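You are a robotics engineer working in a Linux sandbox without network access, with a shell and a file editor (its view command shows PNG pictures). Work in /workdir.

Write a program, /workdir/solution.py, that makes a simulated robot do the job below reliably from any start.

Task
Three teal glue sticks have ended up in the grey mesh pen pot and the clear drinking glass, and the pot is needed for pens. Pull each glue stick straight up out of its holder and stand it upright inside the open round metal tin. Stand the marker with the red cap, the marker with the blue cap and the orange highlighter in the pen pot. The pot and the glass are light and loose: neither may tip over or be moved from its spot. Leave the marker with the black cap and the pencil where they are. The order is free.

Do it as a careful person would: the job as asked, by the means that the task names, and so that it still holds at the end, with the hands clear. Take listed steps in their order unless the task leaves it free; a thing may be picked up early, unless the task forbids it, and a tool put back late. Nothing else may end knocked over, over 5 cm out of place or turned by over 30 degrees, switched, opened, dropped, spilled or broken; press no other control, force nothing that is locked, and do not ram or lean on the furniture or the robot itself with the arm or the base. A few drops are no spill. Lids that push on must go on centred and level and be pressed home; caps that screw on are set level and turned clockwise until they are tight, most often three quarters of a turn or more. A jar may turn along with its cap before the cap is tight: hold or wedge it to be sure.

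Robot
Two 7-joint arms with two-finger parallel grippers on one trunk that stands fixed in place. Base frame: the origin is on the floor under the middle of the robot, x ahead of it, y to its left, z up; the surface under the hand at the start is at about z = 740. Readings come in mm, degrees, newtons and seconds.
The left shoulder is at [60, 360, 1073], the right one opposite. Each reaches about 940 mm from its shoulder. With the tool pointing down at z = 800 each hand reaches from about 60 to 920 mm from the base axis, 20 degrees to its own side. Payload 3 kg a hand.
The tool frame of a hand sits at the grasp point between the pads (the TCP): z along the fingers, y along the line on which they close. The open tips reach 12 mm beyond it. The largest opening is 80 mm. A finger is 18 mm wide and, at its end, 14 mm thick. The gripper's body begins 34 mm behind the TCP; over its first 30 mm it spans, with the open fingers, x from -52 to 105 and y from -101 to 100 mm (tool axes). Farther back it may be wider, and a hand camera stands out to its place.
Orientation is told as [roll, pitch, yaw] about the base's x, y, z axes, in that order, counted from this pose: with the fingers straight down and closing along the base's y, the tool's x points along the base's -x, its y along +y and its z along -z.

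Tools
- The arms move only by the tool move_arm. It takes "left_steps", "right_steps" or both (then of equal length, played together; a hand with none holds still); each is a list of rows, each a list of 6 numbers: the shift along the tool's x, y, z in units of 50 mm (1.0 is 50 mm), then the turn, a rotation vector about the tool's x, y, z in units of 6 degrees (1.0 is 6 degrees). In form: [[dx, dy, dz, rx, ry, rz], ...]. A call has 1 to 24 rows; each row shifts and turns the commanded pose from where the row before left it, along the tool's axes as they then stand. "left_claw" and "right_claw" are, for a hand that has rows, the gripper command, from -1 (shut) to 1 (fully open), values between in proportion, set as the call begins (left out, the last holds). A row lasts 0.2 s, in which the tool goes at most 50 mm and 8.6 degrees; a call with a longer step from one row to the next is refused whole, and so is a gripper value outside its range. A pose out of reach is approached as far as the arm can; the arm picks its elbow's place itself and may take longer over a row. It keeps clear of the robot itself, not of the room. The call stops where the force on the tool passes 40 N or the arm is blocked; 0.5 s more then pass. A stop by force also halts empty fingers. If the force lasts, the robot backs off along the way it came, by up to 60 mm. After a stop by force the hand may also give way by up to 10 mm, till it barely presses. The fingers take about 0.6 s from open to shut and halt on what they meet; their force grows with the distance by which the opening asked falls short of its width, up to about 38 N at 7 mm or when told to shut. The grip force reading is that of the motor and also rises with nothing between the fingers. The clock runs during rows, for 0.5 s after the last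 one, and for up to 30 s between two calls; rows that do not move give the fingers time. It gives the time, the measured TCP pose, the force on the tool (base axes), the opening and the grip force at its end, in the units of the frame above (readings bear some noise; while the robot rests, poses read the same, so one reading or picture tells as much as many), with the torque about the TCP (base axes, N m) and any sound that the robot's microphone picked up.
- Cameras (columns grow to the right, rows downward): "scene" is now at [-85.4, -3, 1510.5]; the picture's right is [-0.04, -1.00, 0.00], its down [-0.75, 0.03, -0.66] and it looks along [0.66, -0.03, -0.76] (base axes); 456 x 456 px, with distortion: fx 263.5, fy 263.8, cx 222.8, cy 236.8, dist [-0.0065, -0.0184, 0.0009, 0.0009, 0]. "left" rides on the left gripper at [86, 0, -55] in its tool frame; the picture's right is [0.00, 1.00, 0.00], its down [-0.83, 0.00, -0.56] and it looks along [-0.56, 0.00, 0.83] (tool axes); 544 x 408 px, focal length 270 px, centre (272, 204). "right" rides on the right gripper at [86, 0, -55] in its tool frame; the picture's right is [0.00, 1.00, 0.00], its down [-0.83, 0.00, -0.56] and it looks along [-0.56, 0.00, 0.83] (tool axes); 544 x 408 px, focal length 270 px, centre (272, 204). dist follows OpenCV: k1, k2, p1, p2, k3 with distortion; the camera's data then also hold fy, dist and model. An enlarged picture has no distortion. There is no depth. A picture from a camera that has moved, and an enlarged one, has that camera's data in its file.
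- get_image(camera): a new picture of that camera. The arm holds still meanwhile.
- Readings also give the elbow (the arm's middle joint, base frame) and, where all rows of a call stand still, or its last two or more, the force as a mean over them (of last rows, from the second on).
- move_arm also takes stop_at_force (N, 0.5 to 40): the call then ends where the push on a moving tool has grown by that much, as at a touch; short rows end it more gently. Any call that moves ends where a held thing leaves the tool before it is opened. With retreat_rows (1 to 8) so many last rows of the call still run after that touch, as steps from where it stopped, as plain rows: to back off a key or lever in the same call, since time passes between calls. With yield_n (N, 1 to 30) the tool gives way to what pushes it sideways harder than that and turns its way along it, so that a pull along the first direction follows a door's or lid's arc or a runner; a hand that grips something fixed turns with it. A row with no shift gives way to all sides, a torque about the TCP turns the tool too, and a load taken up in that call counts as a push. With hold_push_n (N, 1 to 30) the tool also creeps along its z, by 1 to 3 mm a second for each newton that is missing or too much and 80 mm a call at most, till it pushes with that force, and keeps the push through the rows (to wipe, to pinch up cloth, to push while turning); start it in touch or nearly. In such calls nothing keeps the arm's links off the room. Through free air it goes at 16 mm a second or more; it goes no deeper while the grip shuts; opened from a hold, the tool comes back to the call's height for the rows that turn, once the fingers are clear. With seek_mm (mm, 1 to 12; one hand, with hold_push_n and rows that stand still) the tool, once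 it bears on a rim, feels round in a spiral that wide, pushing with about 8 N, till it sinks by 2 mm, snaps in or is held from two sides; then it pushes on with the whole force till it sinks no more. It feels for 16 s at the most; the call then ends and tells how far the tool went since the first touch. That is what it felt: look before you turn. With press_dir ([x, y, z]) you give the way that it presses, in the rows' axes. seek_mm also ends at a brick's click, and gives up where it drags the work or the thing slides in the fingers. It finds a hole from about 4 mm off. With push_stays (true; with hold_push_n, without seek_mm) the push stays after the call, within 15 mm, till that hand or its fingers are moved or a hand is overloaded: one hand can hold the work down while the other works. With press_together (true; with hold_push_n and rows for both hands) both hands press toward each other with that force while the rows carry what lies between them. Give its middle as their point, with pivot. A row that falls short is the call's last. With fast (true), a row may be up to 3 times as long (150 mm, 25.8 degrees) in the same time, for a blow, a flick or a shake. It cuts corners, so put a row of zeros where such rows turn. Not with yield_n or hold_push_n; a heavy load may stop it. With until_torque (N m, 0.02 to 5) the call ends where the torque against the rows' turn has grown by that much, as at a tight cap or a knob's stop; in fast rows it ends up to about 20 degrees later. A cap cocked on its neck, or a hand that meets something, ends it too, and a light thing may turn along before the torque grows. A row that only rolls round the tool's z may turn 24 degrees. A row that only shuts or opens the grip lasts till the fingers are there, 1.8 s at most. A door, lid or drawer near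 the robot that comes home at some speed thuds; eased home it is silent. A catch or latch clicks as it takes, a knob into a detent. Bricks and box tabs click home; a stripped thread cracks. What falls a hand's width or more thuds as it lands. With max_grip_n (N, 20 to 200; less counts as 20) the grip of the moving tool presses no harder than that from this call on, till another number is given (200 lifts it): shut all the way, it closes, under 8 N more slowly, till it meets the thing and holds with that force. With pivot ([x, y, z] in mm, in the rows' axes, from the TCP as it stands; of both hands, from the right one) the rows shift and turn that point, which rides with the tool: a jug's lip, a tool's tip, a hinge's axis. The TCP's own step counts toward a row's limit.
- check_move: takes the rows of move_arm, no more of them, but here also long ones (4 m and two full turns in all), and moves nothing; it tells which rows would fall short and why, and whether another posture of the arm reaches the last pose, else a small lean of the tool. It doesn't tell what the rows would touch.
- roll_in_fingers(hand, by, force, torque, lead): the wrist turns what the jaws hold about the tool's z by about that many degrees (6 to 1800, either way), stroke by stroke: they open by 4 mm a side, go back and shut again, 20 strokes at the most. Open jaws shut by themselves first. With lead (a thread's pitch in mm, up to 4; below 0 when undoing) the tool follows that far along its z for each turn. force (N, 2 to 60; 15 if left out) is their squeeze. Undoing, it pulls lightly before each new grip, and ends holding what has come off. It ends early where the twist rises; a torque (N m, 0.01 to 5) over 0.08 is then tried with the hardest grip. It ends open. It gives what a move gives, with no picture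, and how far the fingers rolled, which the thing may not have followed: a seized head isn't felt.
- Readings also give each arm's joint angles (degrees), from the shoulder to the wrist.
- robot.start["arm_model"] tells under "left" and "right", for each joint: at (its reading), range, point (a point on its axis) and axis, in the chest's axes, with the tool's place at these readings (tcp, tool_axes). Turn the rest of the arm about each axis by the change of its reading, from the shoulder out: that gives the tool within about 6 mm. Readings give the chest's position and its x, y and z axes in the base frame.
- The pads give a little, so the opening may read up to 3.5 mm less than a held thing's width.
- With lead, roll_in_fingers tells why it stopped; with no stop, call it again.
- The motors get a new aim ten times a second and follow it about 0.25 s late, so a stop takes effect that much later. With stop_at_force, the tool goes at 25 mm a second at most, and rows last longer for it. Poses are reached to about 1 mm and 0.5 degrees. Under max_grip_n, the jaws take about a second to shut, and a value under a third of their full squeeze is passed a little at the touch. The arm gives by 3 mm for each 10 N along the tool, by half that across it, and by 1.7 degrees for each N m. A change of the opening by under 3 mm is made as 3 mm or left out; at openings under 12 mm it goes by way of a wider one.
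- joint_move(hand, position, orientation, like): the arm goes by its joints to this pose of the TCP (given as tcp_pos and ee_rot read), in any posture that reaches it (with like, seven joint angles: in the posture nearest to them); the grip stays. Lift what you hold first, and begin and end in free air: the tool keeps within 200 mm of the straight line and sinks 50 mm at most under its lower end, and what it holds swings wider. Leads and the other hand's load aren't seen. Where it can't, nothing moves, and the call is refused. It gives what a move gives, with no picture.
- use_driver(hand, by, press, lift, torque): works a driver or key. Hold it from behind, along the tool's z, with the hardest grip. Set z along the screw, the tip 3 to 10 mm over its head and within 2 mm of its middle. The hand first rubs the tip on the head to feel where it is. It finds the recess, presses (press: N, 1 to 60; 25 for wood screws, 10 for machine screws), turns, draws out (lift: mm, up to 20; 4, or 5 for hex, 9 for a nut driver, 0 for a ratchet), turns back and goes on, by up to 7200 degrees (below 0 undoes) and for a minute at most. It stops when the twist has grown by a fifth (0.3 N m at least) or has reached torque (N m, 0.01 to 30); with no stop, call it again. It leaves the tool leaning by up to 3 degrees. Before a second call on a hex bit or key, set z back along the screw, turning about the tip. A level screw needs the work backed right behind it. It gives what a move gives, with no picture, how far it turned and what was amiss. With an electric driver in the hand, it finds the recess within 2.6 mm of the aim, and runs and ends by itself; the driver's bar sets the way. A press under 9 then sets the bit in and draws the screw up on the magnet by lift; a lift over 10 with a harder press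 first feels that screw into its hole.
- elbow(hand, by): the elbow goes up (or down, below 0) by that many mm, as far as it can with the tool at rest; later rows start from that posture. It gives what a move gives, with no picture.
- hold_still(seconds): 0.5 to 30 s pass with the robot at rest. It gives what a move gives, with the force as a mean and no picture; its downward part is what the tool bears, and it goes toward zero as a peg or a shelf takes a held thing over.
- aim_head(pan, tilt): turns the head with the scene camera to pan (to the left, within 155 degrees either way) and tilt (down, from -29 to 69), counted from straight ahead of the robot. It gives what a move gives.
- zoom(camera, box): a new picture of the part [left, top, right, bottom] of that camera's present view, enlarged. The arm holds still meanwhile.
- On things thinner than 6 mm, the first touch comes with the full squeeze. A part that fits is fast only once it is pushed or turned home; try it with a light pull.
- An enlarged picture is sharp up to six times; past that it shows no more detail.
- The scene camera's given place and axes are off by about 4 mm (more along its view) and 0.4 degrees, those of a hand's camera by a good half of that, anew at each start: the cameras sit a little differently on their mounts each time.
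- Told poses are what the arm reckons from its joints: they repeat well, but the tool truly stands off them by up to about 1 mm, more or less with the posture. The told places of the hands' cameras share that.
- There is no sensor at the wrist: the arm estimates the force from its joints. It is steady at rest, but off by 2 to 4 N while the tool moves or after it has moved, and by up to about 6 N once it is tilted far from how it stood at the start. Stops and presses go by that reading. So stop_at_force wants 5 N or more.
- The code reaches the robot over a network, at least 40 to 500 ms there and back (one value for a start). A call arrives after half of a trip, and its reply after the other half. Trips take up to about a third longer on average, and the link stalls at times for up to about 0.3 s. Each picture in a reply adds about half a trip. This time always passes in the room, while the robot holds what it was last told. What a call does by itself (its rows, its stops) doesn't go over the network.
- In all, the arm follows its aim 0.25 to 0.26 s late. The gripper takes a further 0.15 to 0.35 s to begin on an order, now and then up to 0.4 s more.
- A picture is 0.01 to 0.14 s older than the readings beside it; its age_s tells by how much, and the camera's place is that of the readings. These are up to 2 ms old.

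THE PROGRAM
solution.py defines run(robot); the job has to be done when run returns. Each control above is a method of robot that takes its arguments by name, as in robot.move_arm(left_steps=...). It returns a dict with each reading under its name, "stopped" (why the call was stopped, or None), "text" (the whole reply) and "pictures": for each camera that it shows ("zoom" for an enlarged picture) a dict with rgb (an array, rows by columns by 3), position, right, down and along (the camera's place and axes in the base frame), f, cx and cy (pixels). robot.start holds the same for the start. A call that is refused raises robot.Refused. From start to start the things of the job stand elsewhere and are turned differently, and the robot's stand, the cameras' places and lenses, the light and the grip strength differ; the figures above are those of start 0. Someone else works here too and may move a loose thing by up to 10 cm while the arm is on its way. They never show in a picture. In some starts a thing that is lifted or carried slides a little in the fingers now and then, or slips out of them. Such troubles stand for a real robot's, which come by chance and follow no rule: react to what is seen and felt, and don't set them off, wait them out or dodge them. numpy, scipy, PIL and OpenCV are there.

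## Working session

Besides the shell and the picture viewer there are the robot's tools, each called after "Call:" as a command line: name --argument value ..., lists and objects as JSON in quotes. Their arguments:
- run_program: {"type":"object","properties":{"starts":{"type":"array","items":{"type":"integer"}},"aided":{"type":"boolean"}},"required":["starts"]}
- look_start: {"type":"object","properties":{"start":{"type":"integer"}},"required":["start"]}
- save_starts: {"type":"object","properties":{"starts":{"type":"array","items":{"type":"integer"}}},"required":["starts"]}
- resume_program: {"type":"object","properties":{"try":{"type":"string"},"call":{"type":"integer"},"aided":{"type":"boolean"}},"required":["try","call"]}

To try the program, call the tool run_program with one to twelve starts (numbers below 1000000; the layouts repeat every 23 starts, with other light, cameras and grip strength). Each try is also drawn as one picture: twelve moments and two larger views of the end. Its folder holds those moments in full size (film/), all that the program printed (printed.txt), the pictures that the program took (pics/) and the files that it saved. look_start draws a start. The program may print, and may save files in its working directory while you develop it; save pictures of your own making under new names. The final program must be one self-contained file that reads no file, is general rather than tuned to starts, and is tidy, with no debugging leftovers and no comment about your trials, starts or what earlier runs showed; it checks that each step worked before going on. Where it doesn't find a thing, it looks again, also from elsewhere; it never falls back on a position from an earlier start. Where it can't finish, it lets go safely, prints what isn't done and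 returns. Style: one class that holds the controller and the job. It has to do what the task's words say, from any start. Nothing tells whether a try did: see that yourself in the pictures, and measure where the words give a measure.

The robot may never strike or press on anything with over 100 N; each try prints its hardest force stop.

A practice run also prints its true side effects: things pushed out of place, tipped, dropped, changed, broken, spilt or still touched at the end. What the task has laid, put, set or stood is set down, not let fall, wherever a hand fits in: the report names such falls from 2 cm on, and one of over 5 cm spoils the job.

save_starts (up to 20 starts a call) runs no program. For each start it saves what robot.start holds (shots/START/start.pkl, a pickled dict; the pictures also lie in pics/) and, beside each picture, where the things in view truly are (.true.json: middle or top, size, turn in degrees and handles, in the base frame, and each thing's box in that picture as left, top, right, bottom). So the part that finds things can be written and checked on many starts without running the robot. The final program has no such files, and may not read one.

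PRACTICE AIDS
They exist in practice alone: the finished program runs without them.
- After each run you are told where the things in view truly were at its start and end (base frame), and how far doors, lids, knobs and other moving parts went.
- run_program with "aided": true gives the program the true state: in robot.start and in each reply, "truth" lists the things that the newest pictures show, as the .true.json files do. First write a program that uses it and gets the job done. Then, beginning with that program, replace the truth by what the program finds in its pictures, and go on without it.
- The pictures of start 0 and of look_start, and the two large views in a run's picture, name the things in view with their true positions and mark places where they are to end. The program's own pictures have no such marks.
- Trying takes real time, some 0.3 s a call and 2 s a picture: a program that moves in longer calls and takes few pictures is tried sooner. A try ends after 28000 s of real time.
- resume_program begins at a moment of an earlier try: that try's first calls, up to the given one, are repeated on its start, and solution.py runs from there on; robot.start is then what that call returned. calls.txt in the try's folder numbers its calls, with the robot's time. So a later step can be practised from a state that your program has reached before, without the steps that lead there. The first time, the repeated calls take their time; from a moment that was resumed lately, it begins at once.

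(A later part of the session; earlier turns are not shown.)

View /workdir/runs/035_start148/film.png

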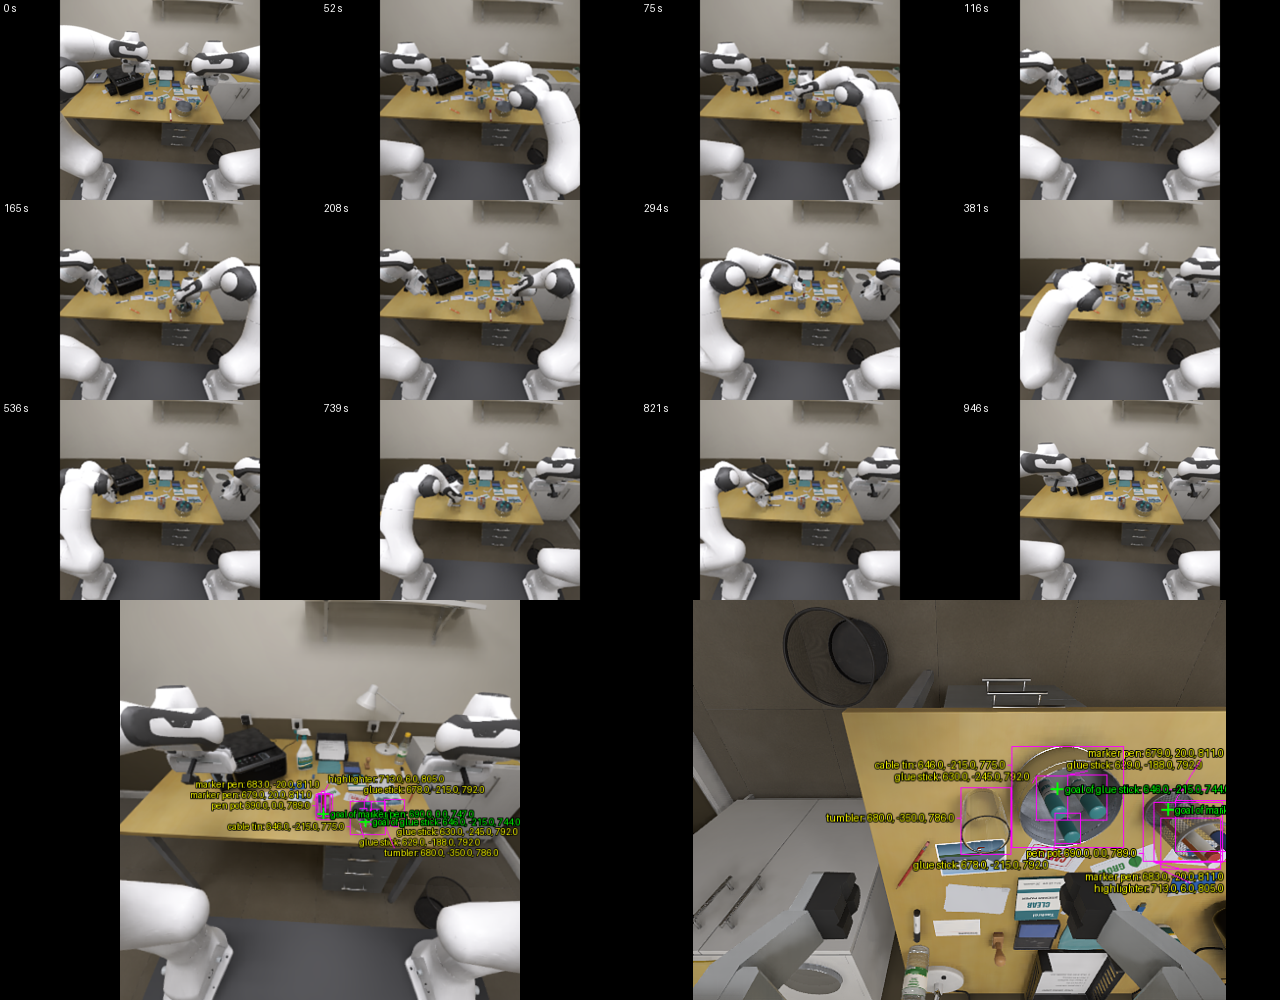

